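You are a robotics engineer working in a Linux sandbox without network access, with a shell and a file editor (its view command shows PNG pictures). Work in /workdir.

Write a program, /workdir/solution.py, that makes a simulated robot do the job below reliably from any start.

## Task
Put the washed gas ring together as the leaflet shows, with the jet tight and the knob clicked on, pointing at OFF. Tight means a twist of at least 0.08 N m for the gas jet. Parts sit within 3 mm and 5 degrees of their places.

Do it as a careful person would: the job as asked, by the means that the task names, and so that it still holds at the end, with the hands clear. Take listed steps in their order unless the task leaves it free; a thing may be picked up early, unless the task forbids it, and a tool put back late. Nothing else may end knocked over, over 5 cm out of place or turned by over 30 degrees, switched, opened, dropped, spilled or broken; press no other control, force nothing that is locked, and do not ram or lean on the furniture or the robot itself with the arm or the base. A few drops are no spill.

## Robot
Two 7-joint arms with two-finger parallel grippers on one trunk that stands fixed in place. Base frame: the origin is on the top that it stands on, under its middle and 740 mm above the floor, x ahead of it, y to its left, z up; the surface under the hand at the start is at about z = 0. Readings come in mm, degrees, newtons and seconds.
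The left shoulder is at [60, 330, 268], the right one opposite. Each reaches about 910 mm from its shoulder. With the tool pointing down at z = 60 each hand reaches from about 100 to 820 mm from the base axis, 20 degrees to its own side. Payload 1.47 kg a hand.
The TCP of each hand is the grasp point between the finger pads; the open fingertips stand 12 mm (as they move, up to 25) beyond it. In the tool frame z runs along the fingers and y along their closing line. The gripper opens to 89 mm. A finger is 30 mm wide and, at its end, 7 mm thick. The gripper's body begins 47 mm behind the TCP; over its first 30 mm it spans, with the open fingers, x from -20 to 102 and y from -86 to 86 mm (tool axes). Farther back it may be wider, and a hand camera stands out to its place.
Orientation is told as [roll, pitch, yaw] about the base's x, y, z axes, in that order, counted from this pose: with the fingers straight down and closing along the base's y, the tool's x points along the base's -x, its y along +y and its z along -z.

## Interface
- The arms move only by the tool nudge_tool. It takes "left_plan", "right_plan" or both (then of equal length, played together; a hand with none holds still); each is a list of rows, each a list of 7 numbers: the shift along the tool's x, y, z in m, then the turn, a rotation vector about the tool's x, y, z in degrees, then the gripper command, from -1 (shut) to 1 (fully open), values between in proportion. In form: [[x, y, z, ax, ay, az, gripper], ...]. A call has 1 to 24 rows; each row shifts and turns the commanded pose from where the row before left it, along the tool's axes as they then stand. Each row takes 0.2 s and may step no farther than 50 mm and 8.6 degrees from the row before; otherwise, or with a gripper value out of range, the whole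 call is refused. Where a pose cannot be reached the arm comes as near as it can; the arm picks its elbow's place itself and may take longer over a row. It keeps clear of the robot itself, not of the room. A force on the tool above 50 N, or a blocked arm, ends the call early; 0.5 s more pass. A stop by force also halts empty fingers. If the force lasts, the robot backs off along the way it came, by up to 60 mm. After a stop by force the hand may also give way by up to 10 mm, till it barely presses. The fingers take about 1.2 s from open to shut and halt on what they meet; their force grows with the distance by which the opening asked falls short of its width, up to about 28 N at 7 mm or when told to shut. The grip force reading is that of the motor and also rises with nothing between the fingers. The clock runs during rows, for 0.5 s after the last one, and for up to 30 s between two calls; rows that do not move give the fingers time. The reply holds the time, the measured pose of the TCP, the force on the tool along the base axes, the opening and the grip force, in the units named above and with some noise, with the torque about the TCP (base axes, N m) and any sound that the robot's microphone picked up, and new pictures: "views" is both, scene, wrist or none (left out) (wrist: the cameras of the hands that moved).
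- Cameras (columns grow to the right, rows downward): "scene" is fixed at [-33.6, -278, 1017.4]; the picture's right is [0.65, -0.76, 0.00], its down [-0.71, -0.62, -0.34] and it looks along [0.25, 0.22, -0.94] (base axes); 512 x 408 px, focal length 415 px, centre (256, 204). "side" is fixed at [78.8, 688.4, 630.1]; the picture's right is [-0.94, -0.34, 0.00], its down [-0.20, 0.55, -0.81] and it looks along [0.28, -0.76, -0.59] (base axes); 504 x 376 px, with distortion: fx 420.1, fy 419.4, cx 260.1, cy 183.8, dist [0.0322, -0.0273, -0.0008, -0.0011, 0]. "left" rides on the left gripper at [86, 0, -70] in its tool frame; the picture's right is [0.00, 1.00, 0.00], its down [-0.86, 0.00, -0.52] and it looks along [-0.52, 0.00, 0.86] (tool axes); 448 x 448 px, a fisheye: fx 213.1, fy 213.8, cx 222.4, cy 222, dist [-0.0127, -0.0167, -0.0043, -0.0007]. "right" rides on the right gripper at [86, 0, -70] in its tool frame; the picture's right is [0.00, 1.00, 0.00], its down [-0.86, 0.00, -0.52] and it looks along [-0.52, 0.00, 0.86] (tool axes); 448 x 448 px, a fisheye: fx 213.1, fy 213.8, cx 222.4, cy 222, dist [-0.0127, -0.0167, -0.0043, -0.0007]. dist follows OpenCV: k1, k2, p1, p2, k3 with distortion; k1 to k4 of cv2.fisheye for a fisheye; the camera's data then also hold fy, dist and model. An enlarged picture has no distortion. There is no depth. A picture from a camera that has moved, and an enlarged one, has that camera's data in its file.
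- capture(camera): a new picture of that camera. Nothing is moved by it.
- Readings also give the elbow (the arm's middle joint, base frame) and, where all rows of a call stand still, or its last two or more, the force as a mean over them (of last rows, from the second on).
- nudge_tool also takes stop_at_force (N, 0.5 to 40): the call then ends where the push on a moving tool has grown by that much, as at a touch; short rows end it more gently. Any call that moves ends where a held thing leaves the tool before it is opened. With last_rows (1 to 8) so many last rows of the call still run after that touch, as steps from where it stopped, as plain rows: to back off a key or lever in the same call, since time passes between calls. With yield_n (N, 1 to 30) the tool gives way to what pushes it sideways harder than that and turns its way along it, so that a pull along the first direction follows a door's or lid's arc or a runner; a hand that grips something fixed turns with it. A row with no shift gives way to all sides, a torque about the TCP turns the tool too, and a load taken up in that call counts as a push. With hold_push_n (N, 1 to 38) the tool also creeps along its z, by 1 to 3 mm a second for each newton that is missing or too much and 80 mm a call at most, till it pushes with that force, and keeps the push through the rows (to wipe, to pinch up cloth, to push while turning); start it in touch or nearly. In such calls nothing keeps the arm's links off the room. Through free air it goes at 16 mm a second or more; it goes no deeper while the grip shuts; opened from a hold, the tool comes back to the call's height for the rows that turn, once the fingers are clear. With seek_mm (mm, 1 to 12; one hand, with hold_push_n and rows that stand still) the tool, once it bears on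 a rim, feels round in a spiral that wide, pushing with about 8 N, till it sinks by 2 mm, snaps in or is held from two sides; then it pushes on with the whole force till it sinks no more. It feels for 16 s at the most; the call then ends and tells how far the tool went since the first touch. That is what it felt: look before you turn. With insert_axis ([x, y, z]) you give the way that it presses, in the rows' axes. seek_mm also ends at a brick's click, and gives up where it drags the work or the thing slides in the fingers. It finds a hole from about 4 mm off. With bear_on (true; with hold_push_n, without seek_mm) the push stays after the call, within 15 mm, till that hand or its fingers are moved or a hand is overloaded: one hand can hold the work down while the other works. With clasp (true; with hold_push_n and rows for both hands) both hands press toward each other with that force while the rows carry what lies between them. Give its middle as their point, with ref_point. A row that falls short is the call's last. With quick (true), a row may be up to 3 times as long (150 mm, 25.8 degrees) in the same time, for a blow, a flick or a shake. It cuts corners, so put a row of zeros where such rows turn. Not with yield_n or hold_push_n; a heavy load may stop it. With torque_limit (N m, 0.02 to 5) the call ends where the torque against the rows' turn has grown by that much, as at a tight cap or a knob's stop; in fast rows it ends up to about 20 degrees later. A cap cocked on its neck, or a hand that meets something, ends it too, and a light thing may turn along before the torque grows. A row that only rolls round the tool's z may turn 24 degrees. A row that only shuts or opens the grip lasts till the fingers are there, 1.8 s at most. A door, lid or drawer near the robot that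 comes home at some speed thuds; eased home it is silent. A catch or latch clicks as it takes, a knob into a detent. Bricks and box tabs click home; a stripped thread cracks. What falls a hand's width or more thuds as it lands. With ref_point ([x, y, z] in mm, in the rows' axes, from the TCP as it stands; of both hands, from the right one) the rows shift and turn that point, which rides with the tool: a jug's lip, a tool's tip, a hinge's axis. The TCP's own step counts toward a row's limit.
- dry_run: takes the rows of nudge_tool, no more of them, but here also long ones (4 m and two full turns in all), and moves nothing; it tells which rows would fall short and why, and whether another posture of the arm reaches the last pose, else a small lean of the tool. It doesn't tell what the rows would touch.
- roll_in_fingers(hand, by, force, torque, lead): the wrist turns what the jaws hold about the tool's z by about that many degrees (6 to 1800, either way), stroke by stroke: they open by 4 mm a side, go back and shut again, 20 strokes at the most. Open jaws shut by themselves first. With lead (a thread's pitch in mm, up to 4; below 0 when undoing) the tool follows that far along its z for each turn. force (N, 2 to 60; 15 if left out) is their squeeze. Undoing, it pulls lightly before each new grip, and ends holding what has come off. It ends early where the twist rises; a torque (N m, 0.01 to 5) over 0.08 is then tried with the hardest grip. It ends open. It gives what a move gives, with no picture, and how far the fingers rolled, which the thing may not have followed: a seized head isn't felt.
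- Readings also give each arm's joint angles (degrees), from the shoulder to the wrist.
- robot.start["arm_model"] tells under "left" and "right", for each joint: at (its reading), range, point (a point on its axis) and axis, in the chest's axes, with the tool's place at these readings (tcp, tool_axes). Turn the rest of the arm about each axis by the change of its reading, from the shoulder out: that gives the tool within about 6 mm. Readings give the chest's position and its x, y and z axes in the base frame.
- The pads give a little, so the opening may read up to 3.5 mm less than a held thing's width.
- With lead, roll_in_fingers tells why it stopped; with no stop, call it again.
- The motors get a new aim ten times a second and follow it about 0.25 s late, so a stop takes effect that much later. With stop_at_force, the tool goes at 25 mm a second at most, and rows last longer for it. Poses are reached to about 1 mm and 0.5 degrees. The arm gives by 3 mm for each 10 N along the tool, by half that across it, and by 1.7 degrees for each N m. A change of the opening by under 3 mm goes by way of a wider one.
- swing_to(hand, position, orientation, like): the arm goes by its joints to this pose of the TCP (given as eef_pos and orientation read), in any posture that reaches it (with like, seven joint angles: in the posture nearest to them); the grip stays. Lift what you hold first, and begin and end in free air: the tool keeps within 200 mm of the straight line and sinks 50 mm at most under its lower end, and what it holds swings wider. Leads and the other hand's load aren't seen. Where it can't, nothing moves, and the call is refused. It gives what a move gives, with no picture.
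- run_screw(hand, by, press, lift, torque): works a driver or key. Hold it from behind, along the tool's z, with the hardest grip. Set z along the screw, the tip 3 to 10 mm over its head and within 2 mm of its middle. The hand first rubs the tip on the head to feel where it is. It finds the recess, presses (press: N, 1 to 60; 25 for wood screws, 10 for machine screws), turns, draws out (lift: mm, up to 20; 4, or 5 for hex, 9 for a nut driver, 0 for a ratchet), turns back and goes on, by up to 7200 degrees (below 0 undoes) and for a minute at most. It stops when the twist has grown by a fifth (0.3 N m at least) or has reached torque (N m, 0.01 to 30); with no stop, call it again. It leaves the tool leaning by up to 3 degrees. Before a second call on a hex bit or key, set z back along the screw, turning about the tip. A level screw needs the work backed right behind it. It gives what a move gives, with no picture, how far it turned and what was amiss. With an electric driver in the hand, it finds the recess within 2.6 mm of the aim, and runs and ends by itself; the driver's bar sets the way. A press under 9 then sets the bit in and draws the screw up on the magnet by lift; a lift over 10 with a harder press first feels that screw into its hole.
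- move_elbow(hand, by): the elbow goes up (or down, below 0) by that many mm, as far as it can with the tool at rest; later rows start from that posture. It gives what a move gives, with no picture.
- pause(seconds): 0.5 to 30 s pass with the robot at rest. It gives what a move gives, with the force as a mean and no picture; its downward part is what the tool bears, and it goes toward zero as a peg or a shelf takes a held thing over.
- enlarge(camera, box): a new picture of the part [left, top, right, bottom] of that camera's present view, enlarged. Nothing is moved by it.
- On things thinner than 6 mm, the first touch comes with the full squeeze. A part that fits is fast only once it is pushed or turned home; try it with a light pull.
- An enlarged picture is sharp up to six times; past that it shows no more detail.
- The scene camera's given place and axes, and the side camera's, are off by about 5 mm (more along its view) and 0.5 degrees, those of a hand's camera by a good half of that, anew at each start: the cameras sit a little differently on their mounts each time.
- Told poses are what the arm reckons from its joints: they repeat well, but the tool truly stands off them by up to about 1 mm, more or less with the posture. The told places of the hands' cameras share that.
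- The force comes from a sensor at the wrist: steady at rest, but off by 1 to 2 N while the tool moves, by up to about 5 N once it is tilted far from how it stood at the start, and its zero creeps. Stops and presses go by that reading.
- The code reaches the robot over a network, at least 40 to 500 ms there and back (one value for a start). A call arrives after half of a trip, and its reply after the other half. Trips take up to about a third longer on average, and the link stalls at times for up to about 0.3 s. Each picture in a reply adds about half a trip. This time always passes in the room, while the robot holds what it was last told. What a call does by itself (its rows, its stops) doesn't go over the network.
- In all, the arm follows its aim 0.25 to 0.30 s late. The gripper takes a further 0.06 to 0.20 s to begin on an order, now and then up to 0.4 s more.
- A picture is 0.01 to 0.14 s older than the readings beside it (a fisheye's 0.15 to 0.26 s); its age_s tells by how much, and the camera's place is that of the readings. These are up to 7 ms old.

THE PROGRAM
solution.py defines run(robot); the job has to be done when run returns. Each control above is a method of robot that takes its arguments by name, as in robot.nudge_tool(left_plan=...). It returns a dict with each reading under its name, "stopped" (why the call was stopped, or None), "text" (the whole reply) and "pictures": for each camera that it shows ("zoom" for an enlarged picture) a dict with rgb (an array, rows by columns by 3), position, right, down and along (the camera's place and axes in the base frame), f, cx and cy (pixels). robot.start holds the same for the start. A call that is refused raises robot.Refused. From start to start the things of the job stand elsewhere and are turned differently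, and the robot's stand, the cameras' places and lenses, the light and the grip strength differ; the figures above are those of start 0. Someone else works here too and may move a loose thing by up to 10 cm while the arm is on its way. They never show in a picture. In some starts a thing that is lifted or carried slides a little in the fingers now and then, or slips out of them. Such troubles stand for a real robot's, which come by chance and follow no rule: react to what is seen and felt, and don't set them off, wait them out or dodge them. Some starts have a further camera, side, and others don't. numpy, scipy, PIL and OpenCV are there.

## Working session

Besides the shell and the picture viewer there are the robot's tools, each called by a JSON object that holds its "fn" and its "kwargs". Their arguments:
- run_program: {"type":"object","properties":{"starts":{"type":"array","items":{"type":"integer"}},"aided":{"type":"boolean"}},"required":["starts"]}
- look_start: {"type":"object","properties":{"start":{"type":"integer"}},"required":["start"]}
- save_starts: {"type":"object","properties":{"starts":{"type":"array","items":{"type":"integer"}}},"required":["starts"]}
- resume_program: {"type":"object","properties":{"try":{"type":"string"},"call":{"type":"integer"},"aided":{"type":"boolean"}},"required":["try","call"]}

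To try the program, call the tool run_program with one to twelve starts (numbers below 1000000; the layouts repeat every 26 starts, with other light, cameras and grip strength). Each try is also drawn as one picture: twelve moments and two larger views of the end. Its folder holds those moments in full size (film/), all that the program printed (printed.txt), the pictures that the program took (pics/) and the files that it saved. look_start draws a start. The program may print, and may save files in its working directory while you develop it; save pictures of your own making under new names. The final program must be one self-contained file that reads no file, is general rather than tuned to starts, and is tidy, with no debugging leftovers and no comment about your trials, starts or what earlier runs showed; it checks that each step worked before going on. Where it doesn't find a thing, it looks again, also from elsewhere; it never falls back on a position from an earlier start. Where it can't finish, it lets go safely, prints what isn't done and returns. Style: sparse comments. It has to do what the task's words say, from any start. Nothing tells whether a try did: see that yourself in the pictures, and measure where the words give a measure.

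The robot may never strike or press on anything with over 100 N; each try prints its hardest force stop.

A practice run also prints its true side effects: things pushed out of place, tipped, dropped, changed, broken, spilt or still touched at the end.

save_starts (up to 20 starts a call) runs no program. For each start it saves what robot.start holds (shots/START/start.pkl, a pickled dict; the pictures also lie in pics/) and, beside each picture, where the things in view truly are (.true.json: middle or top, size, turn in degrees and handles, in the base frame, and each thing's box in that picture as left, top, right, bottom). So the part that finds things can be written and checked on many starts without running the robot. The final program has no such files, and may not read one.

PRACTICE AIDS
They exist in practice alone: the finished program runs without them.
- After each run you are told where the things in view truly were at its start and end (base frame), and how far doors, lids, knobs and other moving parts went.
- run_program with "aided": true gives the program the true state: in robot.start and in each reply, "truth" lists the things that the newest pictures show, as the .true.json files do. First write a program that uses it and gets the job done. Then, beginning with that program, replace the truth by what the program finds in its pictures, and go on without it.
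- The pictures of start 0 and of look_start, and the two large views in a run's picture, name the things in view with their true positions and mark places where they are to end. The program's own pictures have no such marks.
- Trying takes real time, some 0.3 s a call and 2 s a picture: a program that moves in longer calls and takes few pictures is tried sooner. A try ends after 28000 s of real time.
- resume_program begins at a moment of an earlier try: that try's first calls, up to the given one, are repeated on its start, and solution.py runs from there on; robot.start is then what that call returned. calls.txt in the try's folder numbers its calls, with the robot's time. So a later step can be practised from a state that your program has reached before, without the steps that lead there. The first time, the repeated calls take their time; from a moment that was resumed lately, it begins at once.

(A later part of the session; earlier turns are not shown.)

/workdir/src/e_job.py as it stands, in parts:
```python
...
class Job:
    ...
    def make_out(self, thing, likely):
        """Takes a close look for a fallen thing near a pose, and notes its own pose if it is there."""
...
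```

{"fn": "run_program", "kwargs": {"starts": [105,106,111,112,113,114,115,117,118,119]}}

```text
start 105: the program ran to its end; ended at 747 s after 391 calls; force stops 0; side effects: none; picture: runs/028_start105/film.png
truly, at the start (base frame, mm): spill dish middle [418.0, 22.0, 10.0], turned -89.0 degrees; mixing tube middle [148.0, -438.0, 15.0], turned -122.0 degrees; burner head middle [461.0, -359.0, 12.0], turned -88.0 degrees; flame ring middle [242.0, 114.0, 6.0], turned 18.0 degrees; ring cover middle [329.0, -369.0, 7.0], turned -88.0 degrees; inner crown middle [207.0, -316.0, 8.0], turned 42.0 degrees; flame cap middle [107.0, -86.0, 8.0], turned -126.0 degrees; pot support middle [296.0, -473.0, 47.0], turned -95.0 degrees; pot support middle [341.0, -477.0, 47.0], turned -95.0 degrees; pot support middle [387.0, -482.0, 47.0], turned -95.0 degrees; pot support middle [433.0, -486.0, 47.0], turned -95.0 degrees; gas jet middle [296.0, 12.0, 10.0], turned -134.0 degrees; gas knob middle [243.0, 11.0, 13.0], turned -170.0 degrees; leaflet middle [634.0, -175.0, 133.0], turned -90.0 degrees; clear mill barrel middle [328.0, -703.0, 35.0], turned -90.0 degrees; mill spindle middle [188.0, -797.0, 88.0], turned -90.0 degrees
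truly, at the end (base frame, mm): spill dish middle [412.0, -174.0, 68.0], turned -119.0 degrees; mixing tube middle [413.0, -175.0, 79.0], turned -47.0 degrees; burner head middle [413.0, -175.0, 86.0], turned -58.0 degrees; flame ring middle [413.0, -175.0, 93.0], turned -41.0 degrees; ring cover middle [413.0, -174.0, 101.0], turned -57.0 degrees; inner crown middle [412.0, -175.0, 100.0], turned 56.0 degrees; flame cap middle [412.0, -175.0, 110.0], turned -171.0 degrees; pot support middle [364.0, -223.0, 92.0], turned -135.0 degrees; pot support middle [364.0, -128.0, 92.0], turned 135.0 degrees; pot support middle [460.0, -223.0, 92.0], turned -45.0 degrees; pot support middle [460.0, -127.0, 92.0], turned 45.0 degrees; gas jet middle [412.0, -175.0, 74.0], turned -180.0 degrees; gas knob middle [300.0, -175.0, 73.0], turned -90.0 degrees; blue roasting pan middle [380.0, 565.0, 26.0], turned -90.0 degrees; salt grinding ring middle [113.0, -717.0, 8.0], turned -90.0 degrees; mill spindle middle [188.0, -797.0, 88.0], turned -90.0 degrees
The gas ring is together.

start 106: the program ran to its end; ended at 2282 s after 846 calls; force stops 0; side effects: none; picture: runs/028_start106/film.png
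truly, at the start (base frame, mm): spill dish middle [445.0, 131.0, 10.0], turned -85.0 degrees; mixing tube middle [213.0, -132.0, 15.0], turned -84.0 degrees; burner head middle [451.0, -268.0, 12.0], turned -70.0 degrees; flame ring middle [283.0, 155.0, 6.0], turned -91.0 degrees; ring cover middle [254.0, -276.0, 7.0], turned -103.0 degrees; inner crown middle [175.0, 144.0, 8.0], turned 38.0 degrees; flame cap middle [83.0, -66.0, 8.0], turned 99.0 degrees; pot support middle [292.0, -394.0, 47.0], turned -88.0 degrees; pot support middle [338.0, -393.0, 47.0], turned -88.0 degrees; pot support middle [384.0, -392.0, 47.0], turned -88.0 degrees; pot support middle [430.0, -390.0, 47.0], turned -88.0 degrees; gas jet middle [157.0, 7.0, 10.0], turned -40.0 degrees; gas knob middle [191.0, 67.0, 13.0], turned -97.0 degrees; gas ring body middle [402.0, -75.0, 38.0], turned -90.0 degrees; foil-wrapped potato middle [343.0, 354.0, 24.0], turned 12.0 degrees; leaflet middle [634.0, -75.0, 133.0], turned -90.0 degrees
truly, at the end (base frame, mm): spill dish middle [411.0, -75.0, 68.0], turned -83.0 degrees; mixing tube middle [412.0, -75.0, 79.0], turned -100.0 degrees; burner head middle [412.0, -75.0, 86.0], turned -40.0 degrees; flame ring middle [412.0, -75.0, 93.0], turned -108.0 degrees; ring cover middle [413.0, -75.0, 101.0], turned -88.0 degrees; inner crown middle [412.0, -75.0, 100.0], turned -7.0 degrees; flame cap middle [412.0, -75.0, 110.0], turned 61.0 degrees; pot support middle [292.0, -394.0, 47.0], turned -88.0 degrees; pot support middle [338.0, -393.0, 47.0], turned -88.0 degrees; pot support middle [429.0, -390.0, 47.0], turned -88.0 degrees; pot support middle [460.0, -27.0, 92.0], turned 45.0 degrees; gas jet middle [412.0, -75.0, 74.0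], turned -84.0 degrees; gas knob middle [191.0, 67.0, 13.0], turned -97.0 degrees; blue roasting pan middle [380.0, 665.0, 26.0], turned -90.0 degrees; mill spindle middle [188.0, -697.0, 88.0], turned -90.0 degrees; foil-wrapped potato middle [343.0, 440.0, 24.0], turned 6.0 degrees
Stopped: cannot find the pot support. Not fitted: pot support, pot support, pot support, gas knob

start 111: the program ran to its end; ended at 582 s after 381 calls; force stops 0; side effects: none; picture: runs/028_start111/film.png
truly, at the start (base frame, mm): spill dish middle [434.0, 184.0, 10.0], turned 75.0 degrees; mixing tube middle [222.0, -35.0, 15.0], turned 65.0 degrees; burner head middle [458.0, -261.0, 12.0], turned -100.0 degrees; flame ring middle [276.0, 196.0, 6.0], turned 89.0 degrees; ring cover middle [317.0, -266.0, 7.0], turned -93.0 degrees; inner crown middle [169.0, -351.0, 8.0], turned 146.0 degrees; flame cap middle [105.0, -129.0, 8.0], turned -102.0 degrees; pot support middle [306.0, -382.0, 47.0], turned -86.0 degrees; pot support middle [352.0, -378.0, 47.0], turned -86.0 degrees; pot support middle [398.0, -375.0, 47.0], turned -86.0 degrees; pot support middle [444.0, -372.0, 47.0], turned -86.0 degrees; gas jet middle [263.0, 87.0, 10.0], turned 148.0 degrees; gas knob middle [178.0, 128.0, 13.0], turned -134.0 degrees; gas ring body middle [402.0, -75.0, 38.0], turned -90.0 degrees; blue draining holder middle [375.0, -380.0, 16.0], turned -86.0 degrees; foil-wrapped potato middle [343.0, 354.0, 24.0], turned 12.0 degrees
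truly, at the end (base frame, mm): spill dish middle [413.0, -75.0, 68.0], turned 60.0 degrees; mixing tube middle [412.0, -76.0, 79.0], turned 32.0 degrees; burner head middle [412.0, -75.0, 86.0], turned -70.0 degrees; flame ring middle [413.0, -75.0, 93.0], turned 44.0 degrees; ring cover middle [413.0, -74.0, 101.0], turned -64.0 degrees; inner crown middle [411.0, -76.0, 100.0], turned 159.0 degrees; flame cap middle [411.0, -76.0, 110.0], turned -161.0 degrees; pot support middle [305.0, -374.0, 8.0], turned -85.0 degrees; pot support middle [390.0, -358.0, 46.0], turned -99.0 degrees; pot support middle [436.0, -365.0, 46.0], turned -99.0 degrees; pot support middle [481.0, -372.0, 46.0], turned -99.0 degrees; gas jet middle [412.0, -75.0, 74.0], turned 104.0 degrees; gas knob middle [178.0, 128.0, 13.0], turned -134.0 degrees; blue roasting pan middle [380.0, 665.0, 26.0], turned -90.0 degrees; mill spindle middle [188.0, -697.0, 88.0], turned -90.0 degrees; foil-wrapped potato middle [343.0, 440.0, 24.0], turned 6.0 degrees
Stopped: the draining holder is not where it was. Not fitted: pot support, pot support, pot support, pot support, gas knob

start 112: the program ran to its end; ended at 640 s after 412 calls; force stops 0; side effects: none; picture: runs/028_start112/film.png
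truly, at the start (base frame, mm): spill dish middle [418.0, 73.0, 10.0], turned 86.0 degrees; mixing tube middle [155.0, 45.0, 15.0], turned -143.0 degrees; burner head middle [443.0, -363.0, 12.0], turned -81.0 degrees; flame ring middle [258.0, 46.0, 6.0], turned -77.0 degrees; ring cover middle [304.0, -364.0, 7.0], turned -172.0 degrees; inner crown middle [169.0, -352.0, 8.0], turned 93.0 degrees; flame cap middle [127.0, -208.0, 8.0], turned -7.0 degrees; pot support middle [332.0, -483.0, 47.0], turned -93.0 degrees; pot support middle [378.0, -485.0, 47.0], turned -93.0 degrees; pot support middle [424.0, -488.0, 47.0], turned -93.0 degrees; pot support middle [470.0, -490.0, 47.0], turned -93.0 degrees; gas jet middle [218.0, -41.0, 10.0], turned 95.0 degrees; gas knob middle [220.0, -189.0, 13.0], turned 15.0 degrees; gas ring body middle [402.0, -175.0, 38.0], turned -90.0 degrees; leaflet middle [634.0, -175.0, 133.0], turned -90.0 degrees; blue draining holder middle [401.0, -490.0, 16.0], turned -93.0 degrees
truly, at the end (base frame, mm): spill dish middle [412.0, -174.0, 68.0], turned 40.0 degrees; mixing tube middle [413.0, -175.0, 79.0], turned 175.0 degrees; burner head middle [413.0, -175.0, 86.0], turned -50.0 degrees; flame ring middle [412.0, -175.0, 93.0], turned -123.0 degrees; ring cover middle [413.0, -175.0, 101.0], turned -142.0 degrees; inner crown middle [412.0, -175.0, 100.0], turned 137.0 degrees; flame cap middle [412.0, -175.0, 110.0], turned -52.0 degrees; pot support middle [364.0, -223.0, 92.0], turned -135.0 degrees; pot support middle [364.0, -127.0, 92.0], turned 135.0 degrees; pot support middle [460.0, -223.0, 92.0], turned -45.0 degrees; pot support middle [460.0, -127.0, 92.0], turned 45.0 degrees; gas jet middle [412.0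, -175.0, 74.0], turned 65.0 degrees; gas knob middle [300.0, -175.0, 73.0], turned -90.0 degrees; blue roasting pan middle [380.0, 565.0, 26.0], turned -90.0 degrees; salt grinding ring middle [113.0, -717.0, 8.0], turned -90.0 degrees; mill spindle middle [188.0, -797.0, 88.0], turned -90.0 degrees
The gas ring is together.

start 113: the program ran to its end; ended at 902 s after 439 calls; force stops 0; side effects: none; picture: runs/028_start113/film.png
truly, at the start (base frame, mm): spill dish middle [379.0, 67.0, 10.0], turned -71.0 degrees; mixing tube middle [108.0, -435.0, 15.0], turned 18.0 degrees; burner head middle [468.0, -361.0, 12.0], turned -87.0 degrees; flame ring middle [186.0, 105.0, 6.0], turned -84.0 degrees; ring cover middle [235.0, -362.0, 7.0], turned -84.0 degrees; inner crown middle [353.0, -343.0, 8.0], turned -27.0 degrees; flame cap middle [162.0, -224.0, 8.0], turned 114.0 degrees; pot support middle [379.0, -485.0, 47.0], turned -93.0 degrees; pot support middle [425.0, -488.0, 47.0], turned -93.0 degrees; pot support middle [471.0, -491.0, 47.0], turned -93.0 degrees; pot support middle [517.0, -493.0, 47.0], turned -93.0 degrees; gas jet middle [182.0, -76.0, 10.0], turned -4.0 degrees; gas knob middle [185.0, -12.0, 13.0], turned 67.0 degrees; leaflet middle [637.0, -165.0, 133.0], turned -89.0 degrees; gas ring body middle [402.0, -175.0, 38.0], turned -90.0 degrees; blue draining holder middle [448.0, -493.0, 16.0], turned -93.0 degrees
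truly, at the end (base frame, mm): spill dish middle [413.0, -175.0, 68.0], turned -100.0 degrees; mixing tube middle [413.0, -175.0, 79.0], turned 75.0 degrees; burner head middle [413.0, -175.0, 86.0], turned -58.0 degrees; flame ring middle [413.0, -175.0, 93.0], turned -145.0 degrees; ring cover middle [413.0, -175.0, 101.0], turned -54.0 degrees; inner crown middle [412.0, -175.0, 100.0], turned 2.0 degrees; flame cap middle [412.0, -175.0, 110.0], turned 84.0 degrees; pot support middle [364.0, -223.0, 92.0], turned -135.0 degrees; pot support middle [364.0, -127.0, 92.0], turned 135.0 degrees; pot support middle [460.0, -223.0, 92.0], turned -45.0 degrees; pot support middle [460.0, -127.0, 92.0], turned 45.0 degrees; gas jet middle [412.0, -175.0, 74.0], turned -34.0 degrees; gas knob middle [300.0, -175.0, 73.0], turned -90.0 degrees; blue roasting pan middle [380.0, 565.0, 26.0], turned -90.0 degrees; salt grinding ring middle [113.0, -717.0, 8.0], turned -90.0 degrees; mill spindle middle [188.0, -797.0, 88.0], turned -90.0 degrees
The gas ring is together.

start 114: the program ran to its end; ended at 800 s after 500 calls; force stops 0; side effects: none; picture: runs/028_start114/film.png
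truly, at the start (base frame, mm): spill dish middle [441.0, -132.0, 10.0], turned -88.0 degrees; mixing tube middle [109.0, -464.0, 15.0], turned -40.0 degrees; burner head middle [466.0, -553.0, 12.0], turned -93.0 degrees; flame ring middle [283.0, -69.0, 6.0], turned 111.0 degrees; ring cover middle [112.0, -572.0, 7.0], turned 174.0 degrees; inner crown middle [219.0, -380.0, 8.0], turned -75.0 degrees; flame cap middle [221.0, -559.0, 8.0], turned 172.0 degrees; pot support middle [275.0, -665.0, 47.0], turned -92.0 degrees; pot support middle [321.0, -666.0, 47.0], turned -92.0 degrees; pot support middle [367.0, -668.0, 47.0], turned -92.0 degrees; pot support middle [413.0, -669.0, 47.0], turned -92.0 degrees; gas jet middle [158.0, -320.0, 10.0], turned 103.0 degrees; gas knob middle [202.0, -211.0, 13.0], turned -110.0 degrees; potato rack middle [508.0, 97.0, 28.0], turned -90.0 degrees; top nut middle [130.0, -837.0, 9.0], turned -90.0 degrees; foil-wrapped potato middle [343.0, 54.0, 24.0], turned 12.0 degrees
truly, at the end (base frame, mm): spill dish middle [413.0, -375.0, 68.0], turned 165.0 degrees; burner head middle [412.0, -375.0, 86.0], turned -78.0 degrees; flame ring middle [412.0, -375.0, 93.0], turned 97.0 degrees; ring cover middle [412.0, -375.0, 101.0], turned -96.0 degrees; inner crown middle [412.0, -375.0, 100.0], turned -1.0 degrees; flame cap middle [413.0, -375.0, 110.0], turned -128.0 degrees; pot support middle [364.0, -423.0, 92.0], turned -135.0 degrees; pot support middle [364.0, -327.0, 92.0], turned 135.0 degrees; pot support middle [460.0, -423.0, 92.0], turned -45.0 degrees; pot support middle [460.0, -327.0, 92.0], turned 45.0 degrees; gas knob middle [300.0, -375.0, 73.0], turned -90.0 degrees; top nut middle [130.0, -837.0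, 9.0], turned -90.0 degrees; white mill head middle [218.0, -823.0, 17.0], turned -90.0 degrees; blue roasting pan middle [380.0, 365.0, 26.0], turned -90.0 degrees; salt grinding ring middle [113.0, -917.0, 8.0], turned -90.0 degrees; leaflet middle [632.0, 410.0, 133.0], turned -90.0 degrees
The gas ring is together.

start 115: the program ran to its end; ended at 715 s after 375 calls; force stops 0; side effects: none; picture: runs/028_start115/film.png
truly, at the start (base frame, mm): spill dish middle [401.0, 62.0, 10.0], turned -65.0 degrees; mixing tube middle [248.0, -351.0, 15.0], turned 39.0 degrees; burner head middle [433.0, -356.0, 12.0], turned -97.0 degrees; flame ring middle [225.0, 125.0, 6.0], turned 8.0 degrees; ring cover middle [99.0, -462.0, 7.0], turned -91.0 degrees; inner crown middle [153.0, -243.0, 8.0], turned 126.0 degrees; flame cap middle [108.0, -79.0, 8.0], turned 11.0 degrees; pot support middle [364.0, -483.0, 47.0], turned -85.0 degrees; pot support middle [409.0, -480.0, 47.0], turned -85.0 degrees; pot support middle [455.0, -476.0, 47.0], turned -85.0 degrees; pot support middle [501.0, -472.0, 47.0], turned -85.0 degrees; gas jet middle [219.0, -210.0, 10.0], turned 114.0 degrees; gas knob middle [237.0, 5.0, 13.0], turned -63.0 degrees; blue draining holder middle [433.0, -481.0, 16.0], turned -85.0 degrees; leaflet middle [634.0, -175.0, 133.0], turned -90.0 degrees; gas ring body middle [402.0, -175.0, 38.0], turned -90.0 degrees
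truly, at the end (base frame, mm): spill dish middle [412.0, -174.0, 68.0], turned -110.0 degrees; mixing tube middle [412.0, -175.0, 79.0], turned 25.0 degrees; burner head middle [412.0, -175.0, 86.0], turned -52.0 degrees; flame ring middle [412.0, -175.0, 93.0], turned -37.0 degrees; ring cover middle [412.0, -175.0, 101.0], turned -46.0 degrees; inner crown middle [412.0, -175.0, 100.0], turned 83.0 degrees; flame cap middle [412.0, -175.0, 110.0], turned -49.0 degrees; pot support middle [364.0, -223.0, 92.0], turned -135.0 degrees; pot support middle [364.0, -127.0, 92.0], turned 135.0 degrees; pot support middle [460.0, -223.0, 92.0], turned -45.0 degrees; pot support middle [460.0, -127.0, 92.0], turned 45.0 degrees; gas jet middle [412.0, -175.0, 74.0], turned 55.0 degrees; gas knob middle [300.0, -175.0, 73.0], turned -90.0 degrees; blue roasting pan middle [380.0, 565.0, 26.0], turned -90.0 degrees; salt grinding ring middle [113.0, -717.0, 8.0], turned -90.0 degrees; mill spindle middle [188.0, -797.0, 88.0], turned -90.0 degrees
The gas ring is together.

start 117: the program ran to its end; ended at 3292 s after 1110 calls; force stops 0; side effects: none; picture: runs/028_start117/film.png
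truly, at the start (base frame, mm): spill dish middle [424.0, -112.0, 10.0], turned -93.0 degrees; mixing tube middle [96.0, -570.0, 15.0], turned 166.0 degrees; burner head middle [411.0, -555.0, 12.0], turned -86.0 degrees; flame ring middle [253.0, -139.0, 6.0], turned 115.0 degrees; ring cover middle [275.0, -551.0, 7.0], turned -92.0 degrees; inner crown middle [166.0, -406.0, 8.0], turned 56.0 degrees; flame cap middle [194.0, -688.0, 8.0], turned 97.0 degrees; pot support middle [266.0, -676.0, 47.0], turned -95.0 degrees; pot support middle [312.0, -679.0, 47.0], turned -95.0 degrees; pot support middle [358.0, -683.0, 47.0], turned -95.0 degrees; pot support middle [404.0, -687.0, 47.0], turned -95.0 degrees; gas jet middle [188.0, -329.0, 10.0], turned -45.0 degrees; gas knob middle [229.0, -253.0, 13.0], turned 12.0 degrees; foil-wrapped potato middle [343.0, 54.0, 24.0], turned 12.0 degrees; top nut middle [130.0, -837.0, 9.0], turned -90.0 degrees; foil-wrapped potato middle [343.0, 140.0, 24.0], turned 6.0 degrees
truly, at the end (base frame, mm): spill dish middle [412.0, -374.0, 68.0], turned -124.0 degrees; mixing tube middle [412.0, -375.0, 79.0], turned -134.0 degrees; burner head middle [413.0, -375.0, 86.0], turned -55.0 degrees; flame ring middle [413.0, -375.0, 93.0], turned 69.0 degrees; ring cover middle [413.0, -375.0, 101.0], turned -62.0 degrees; inner crown middle [412.0, -375.0, 100.0], turned 87.0 degrees; flame cap middle [413.0, -375.0, 110.0], turned 157.0 degrees; pot support middle [364.0, -327.0, 92.0], turned 135.0 degrees; pot support middle [460.0, -423.0, 92.0], turned -45.0 degrees; pot support middle [460.0, -327.0, 92.0], turned 45.0 degrees; pot support middle [409.0, -686.0, 46.0], turned -96.0 degrees; gas jet middle [412.0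, -375.0, 74.0], turned -45.0 degrees; gas knob middle [229.0, -253.0, 13.0], turned 12.0 degrees; top nut middle [130.0, -837.0, 9.0], turned -90.0 degrees; white mill head middle [218.0, -823.0, 17.0], turned -90.0 degrees; salt grinding ring middle [113.0, -917.0, 8.0], turned -90.0 degrees
Stopped: cannot find the pot support. Not fitted: pot support, gas knob

start 118: the program ran to its end; ended at 675 s after 419 calls; force stops 0; side effects: none; picture: runs/028_start118/film.png
truly, at the start (base frame, mm): spill dish middle [391.0, 232.0, 10.0], turned -94.0 degrees; mixing tube middle [160.0, -68.0, 15.0], turned -53.0 degrees; burner head middle [381.0, -208.0, 12.0], turned -85.0 degrees; flame ring middle [215.0, 163.0, 6.0], turned 156.0 degrees; ring cover middle [227.0, -209.0, 7.0], turned -101.0 degrees; inner crown middle [97.0, -22.0, 8.0], turned 98.0 degrees; flame cap middle [47.0, -226.0, 8.0], turned 120.0 degrees; pot support middle [201.0, -337.0, 47.0], turned -87.0 degrees; pot support middle [247.0, -335.0, 47.0], turned -87.0 degrees; pot support middle [293.0, -332.0, 47.0], turned -87.0 degrees; pot support middle [339.0, -330.0, 47.0], turned -87.0 degrees; gas jet middle [53.0, 93.0, 10.0], turned -125.0 degrees; gas knob middle [133.0, 46.0, 13.0], turned 68.0 degrees; leaflet middle [584.0, -25.0, 133.0], turned -90.0 degrees; gas ring body middle [352.0, -25.0, 38.0], turned -90.0 degrees; blue draining holder middle [270.0, -337.0, 16.0], turned -87.0 degrees
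truly, at the end (base frame, mm): spill dish middle [363.0, -25.0, 68.0], turned -79.0 degrees; mixing tube middle [362.0, -25.0, 79.0], turned -53.0 degrees; burner head middle [363.0, -25.0, 86.0], turned -54.0 degrees; flame ring middle [363.0, -24.0, 93.0], turned 111.0 degrees; ring cover middle [363.0, -25.0, 101.0], turned -71.0 degrees; inner crown middle [362.0, -25.0, 100.0], turned 142.0 degrees; flame cap middle [362.0, -24.0, 110.0], turned 61.0 degrees; pot support middle [314.0, -73.0, 93.0], turned -135.0 degrees; pot support middle [314.0, 23.0, 92.0], turned 135.0 degrees; pot support middle [410.0, -73.0, 92.0], turned -45.0 degrees; pot support middle [410.0, 23.0, 92.0], turned 45.0 degrees; gas jet middle [362.0, -25.0, 74.0], turned 174.0 degrees; gas knob middle [250.0, -25.0, 73.0], turned -90.0 degrees; mill spindle middle [138.0, -647.0, 88.0], turned -90.0 degrees; foil-wrapped potato middle [293.0, 490.0, 24.0], turned 6.0 degrees; blue roasting pan middle [330.0, 715.0, 26.0], turned -90.0 degrees
The gas ring is together.

start 119: the program ran to its end; ended at 676 s after 419 calls; force stops 0; side effects: none; picture: runs/028_start119/film.png
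truly, at the start (base frame, mm): spill dish middle [425.0, 55.0, 10.0], turned -1.0 degrees; mixing tube middle [148.0, 10.0, 15.0], turned 58.0 degrees; burner head middle [438.0, -376.0, 12.0], turned 174.0 degrees; flame ring middle [260.0, 57.0, 6.0], turned 148.0 degrees; ring cover middle [304.0, -368.0, 7.0], turned -83.0 degrees; inner crown middle [198.0, -253.0, 8.0], turned -137.0 degrees; flame cap middle [87.0, -208.0, 8.0], turned 22.0 degrees; pot support middle [256.0, -486.0, 47.0], turned -92.0 degrees; pot support middle [302.0, -488.0, 47.0], turned -92.0 degrees; pot support middle [348.0, -489.0, 47.0], turned -92.0 degrees; pot support middle [394.0, -491.0, 47.0], turned -92.0 degrees; gas jet middle [181.0, -68.0, 10.0], turned 151.0 degrees; gas knob middle [82.0, -84.0, 13.0], turned -140.0 degrees; gas ring body middle [402.0, -175.0, 38.0], turned -90.0 degrees; blue draining holder middle [325.0, -492.0, 16.0], turned -92.0 degrees; leaflet middle [634.0, -175.0, 133.0], turned -90.0 degrees
truly, at the end (base frame, mm): spill dish middle [411.0, -174.0, 68.0], turned -32.0 degrees; mixing tube middle [413.0, -175.0, 79.0], turned 13.0 degrees; burner head middle [413.0, -175.0, 86.0], turned -156.0 degrees; flame ring middle [413.0, -174.0, 93.0], turned 89.0 degrees; ring cover middle [413.0, -175.0, 101.0], turned -53.0 degrees; inner crown middle [412.0, -175.0, 100.0], turned -136.0 degrees; flame cap middle [412.0, -175.0, 110.0], turned -23.0 degrees; pot support middle [364.0, -223.0, 92.0], turned -135.0 degrees; pot support middle [364.0, -127.0, 93.0], turned 135.0 degrees; pot support middle [460.0, -223.0, 92.0], turned -45.0 degrees; pot support middle [460.0, -127.0, 92.0], turned 45.0 degrees; gas jet middle [412.0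, -175.0, 74.0], turned 121.0 degrees; gas knob middle [300.0, -175.0, 73.0], turned -90.0 degrees; blue roasting pan middle [380.0, 565.0, 26.0], turned -90.0 degrees; salt grinding ring middle [113.0, -717.0, 8.0], turned -90.0 degrees; mill spindle middle [188.0, -797.0, 88.0], turned -90.0 degrees
The gas ring is together.
```

```bash
cd /workdir; cat > ev.sh <<'E'
#!/bin/bash
# ev.sh RUN [n]: the unusual events of a try
grep -E "TROUBLE in|> trace|< make_out.*True|> lower|> swing|SURVEY|Traceback" runs/$1/log.txt | grep -vE "TROUBLE in (seat|bring_out|make_out|trace|set_down|hand_views)" | cut -c1-${3:-170} | head -${2:-14}
E
chmod +x ev.sh; for s in 105 106 111 112 113 114 115 117 118 119; do echo "== $s"; ./ev.sh 028_start$s 12 | grep -v "> lower"; done
```

```text
== 105
== 106
[133  337.8] ! TROUBLE in take the flame ring is not where it was
[222  455.0] ! TROUBLE in insert the right arm was stopped (stopped in row 9 (right hand): the held thing left the tool; the commanded pose is now the measured one)
[225  459.4] > trace flame cap[191.5  -26.92  51.58   1.01  -0.55 -11.5 ]
[235  475.3] SURVEY flame cap [191.41 -27.05   0.  ] 200 3 33s best [(17.4, [139.0, -38.0, 7.0]), (17.1, [139.0, -38.0, 12.0])] truth []
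[245  513.7] SURVEY flame cap [138.85 -38.48   7.39] 30 3 85s best [(17.9, [140.0, -38.0, 12.0]), (17.7, [140.0, -38.0, 7.0])] truth []
[245  513.7] < make_out flame cap[139.44 -38.79   0.     0.     0.    50.76] = True
[339  681.6] ! TROUBLE in insert the pot support does not go into its place
[364  716.2] ! TROUBLE in take the right arm was stopped (stopped in row 5 (right hand): the held thing left the tool; the commanded pose is now the measured one)
[367  720.3] > trace pot support[ 430.95 -414.88   42.1    -0.65    0.61   91.71]
[376  732.3] SURVEY pot support [ 430.24 -391.4    76.78] 30 3 33s best [(4.8, [432.0, -391.0, 45.0]), (4.0, [404.0, -394.0, 59.0])] truth []
[385  766.0] SURVEY pot support [ 430.24 -391.4     0.  ] 200 3 88s best [(4.2, [327.0, -517.0, 16.0]), (4.2, [328.0, -515.0, 17.0])] truth []
[394  809.5] SURVEY pot support [ 326.79 -517.18   16.23] 30 3 27s best [(4.1, [326.0, -503.0, 27.0]), (4.0, [315.0, -498.0, 22.0])] truth []
== 111
[286  493.7] ! TROUBLE in insert the right arm cannot reach its aim
[292  502.1] ! TROUBLE in insert the draining holder is not where it was
[298  506.7] ! TROUBLE in insert the draining holder is not where it was
[304  511.5] ! TROUBLE in insert the draining holder is not where it was
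[310  516.1] ! TROUBLE in insert the draining holder is not where it was
[316  520.6] ! TROUBLE in insert the draining holder is not where it was
[322  525.2] ! TROUBLE in insert the draining holder is not where it was
[328  529.9] ! TROUBLE in insert the draining holder is not where it was
[334  534.7] ! TROUBLE in insert the draining holder is not where it was
[340  539.3] ! TROUBLE in insert the draining holder is not where it was
[346  544.1] ! TROUBLE in insert the draining holder is not where it was
== 112
[ 88  242.5] ! TROUBLE in take the mixing tube is not where it was
== 113
[307  605.5] ! TROUBLE in insert the right arm was stopped (stopped in row 14 (right hand): the held thing left the tool; the commanded pose is now the measured one)
[310  609.5] > trace pot support[ 476.   -239.55   88.58   -1.34    0.6   134.85]
[319  622.3] SURVEY pot support [ 459.29 -222.74  123.11] 30 3 48s best [(2.2, [495.0, -197.0, 23.0]), (1.8, [483.0, -199.0, 105.0])] truth []
[328  664.3] SURVEY pot support [ 459.29 -222.74    0.  ] 200 3 85s best [(4.7, [477.0, -288.0, 37.0]), (4.2, [464.0, -303.0, 36.0])] truth []
[337  707.4] SURVEY pot support [ 476.92 -287.79   36.63] 30 3 60s best [(5.6, [471.0, -295.0, 37.0]), (5.1, [469.0, -292.0, 37.0])] truth []
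[337  707.4] < make_out pot support[ 485.36 -315.07    0.      0.      0.    126.22] = True
== 114
[ 74  131.7] ! TROUBLE in take the fingers missed the gas jet
[176  379.6] ! TROUBLE in take the burner head is not where it was
== 115
== 117
[341  575.4] ! TROUBLE in take the pot support is not where it was
[350  586.6] ! TROUBLE in take the pot support is not where it was
[355  591.5] > trace pot support[ 268.1  -693.5    11.5    -0.73    0.82   83.6 ]
[365  607.6] SURVEY pot support [ 270.73 -670.04    0.  ] 200 3 56s best [(4.4, [388.0, -685.0, 54.0]), (4.2, [393.0, -682.0, 53.0])] truth []
[375  652.2] SURVEY pot support [ 388.28 -684.54   54.23] 30 3 39s best [(4.3, [406.0, -685.0, 49.0]), (3.7, [406.0, -686.0, 50.0])] truth []
[385  685.8] SURVEY pot support [ 270.73 -670.04   46.09] 30 3 32s best [(3.0, [274.0, -680.0, 7.0]), (2.2, [249.0, -665.0, 49.0])] truth []
[394  716.8] SURVEY pot support [ 309.52 -806.01   17.43] 30 3 30s best [(3.8, [312.0, -787.0, 10.0]), (3.7, [314.0, -785.0, 0.0])] truth []
[403  743.6] SURVEY pot support [ 291.19 -705.08    0.  ] 200 3 48s best [(5.3, [405.0, -688.0, 47.0]), (4.1, [162.0, -719.0, 5.0])] truth []
[413  789.3] SURVEY pot support [ 162.28 -719.19    5.  ] 30 3 29s best [(3.9, [136.0, -726.0, 27.0]), (3.9, [138.0, -724.0, 31.0])] truth []
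[423  817.8] SURVEY pot support [ 236.73 -721.54   18.63] 30 3 30s best [(4.3, [224.0, -728.0, 19.0]), (4.2, [219.0, -722.0, 15.0])] truth []
== 118
== 119
[ 36   88.0] ! TROUBLE in take the spill dish is not where it was
```

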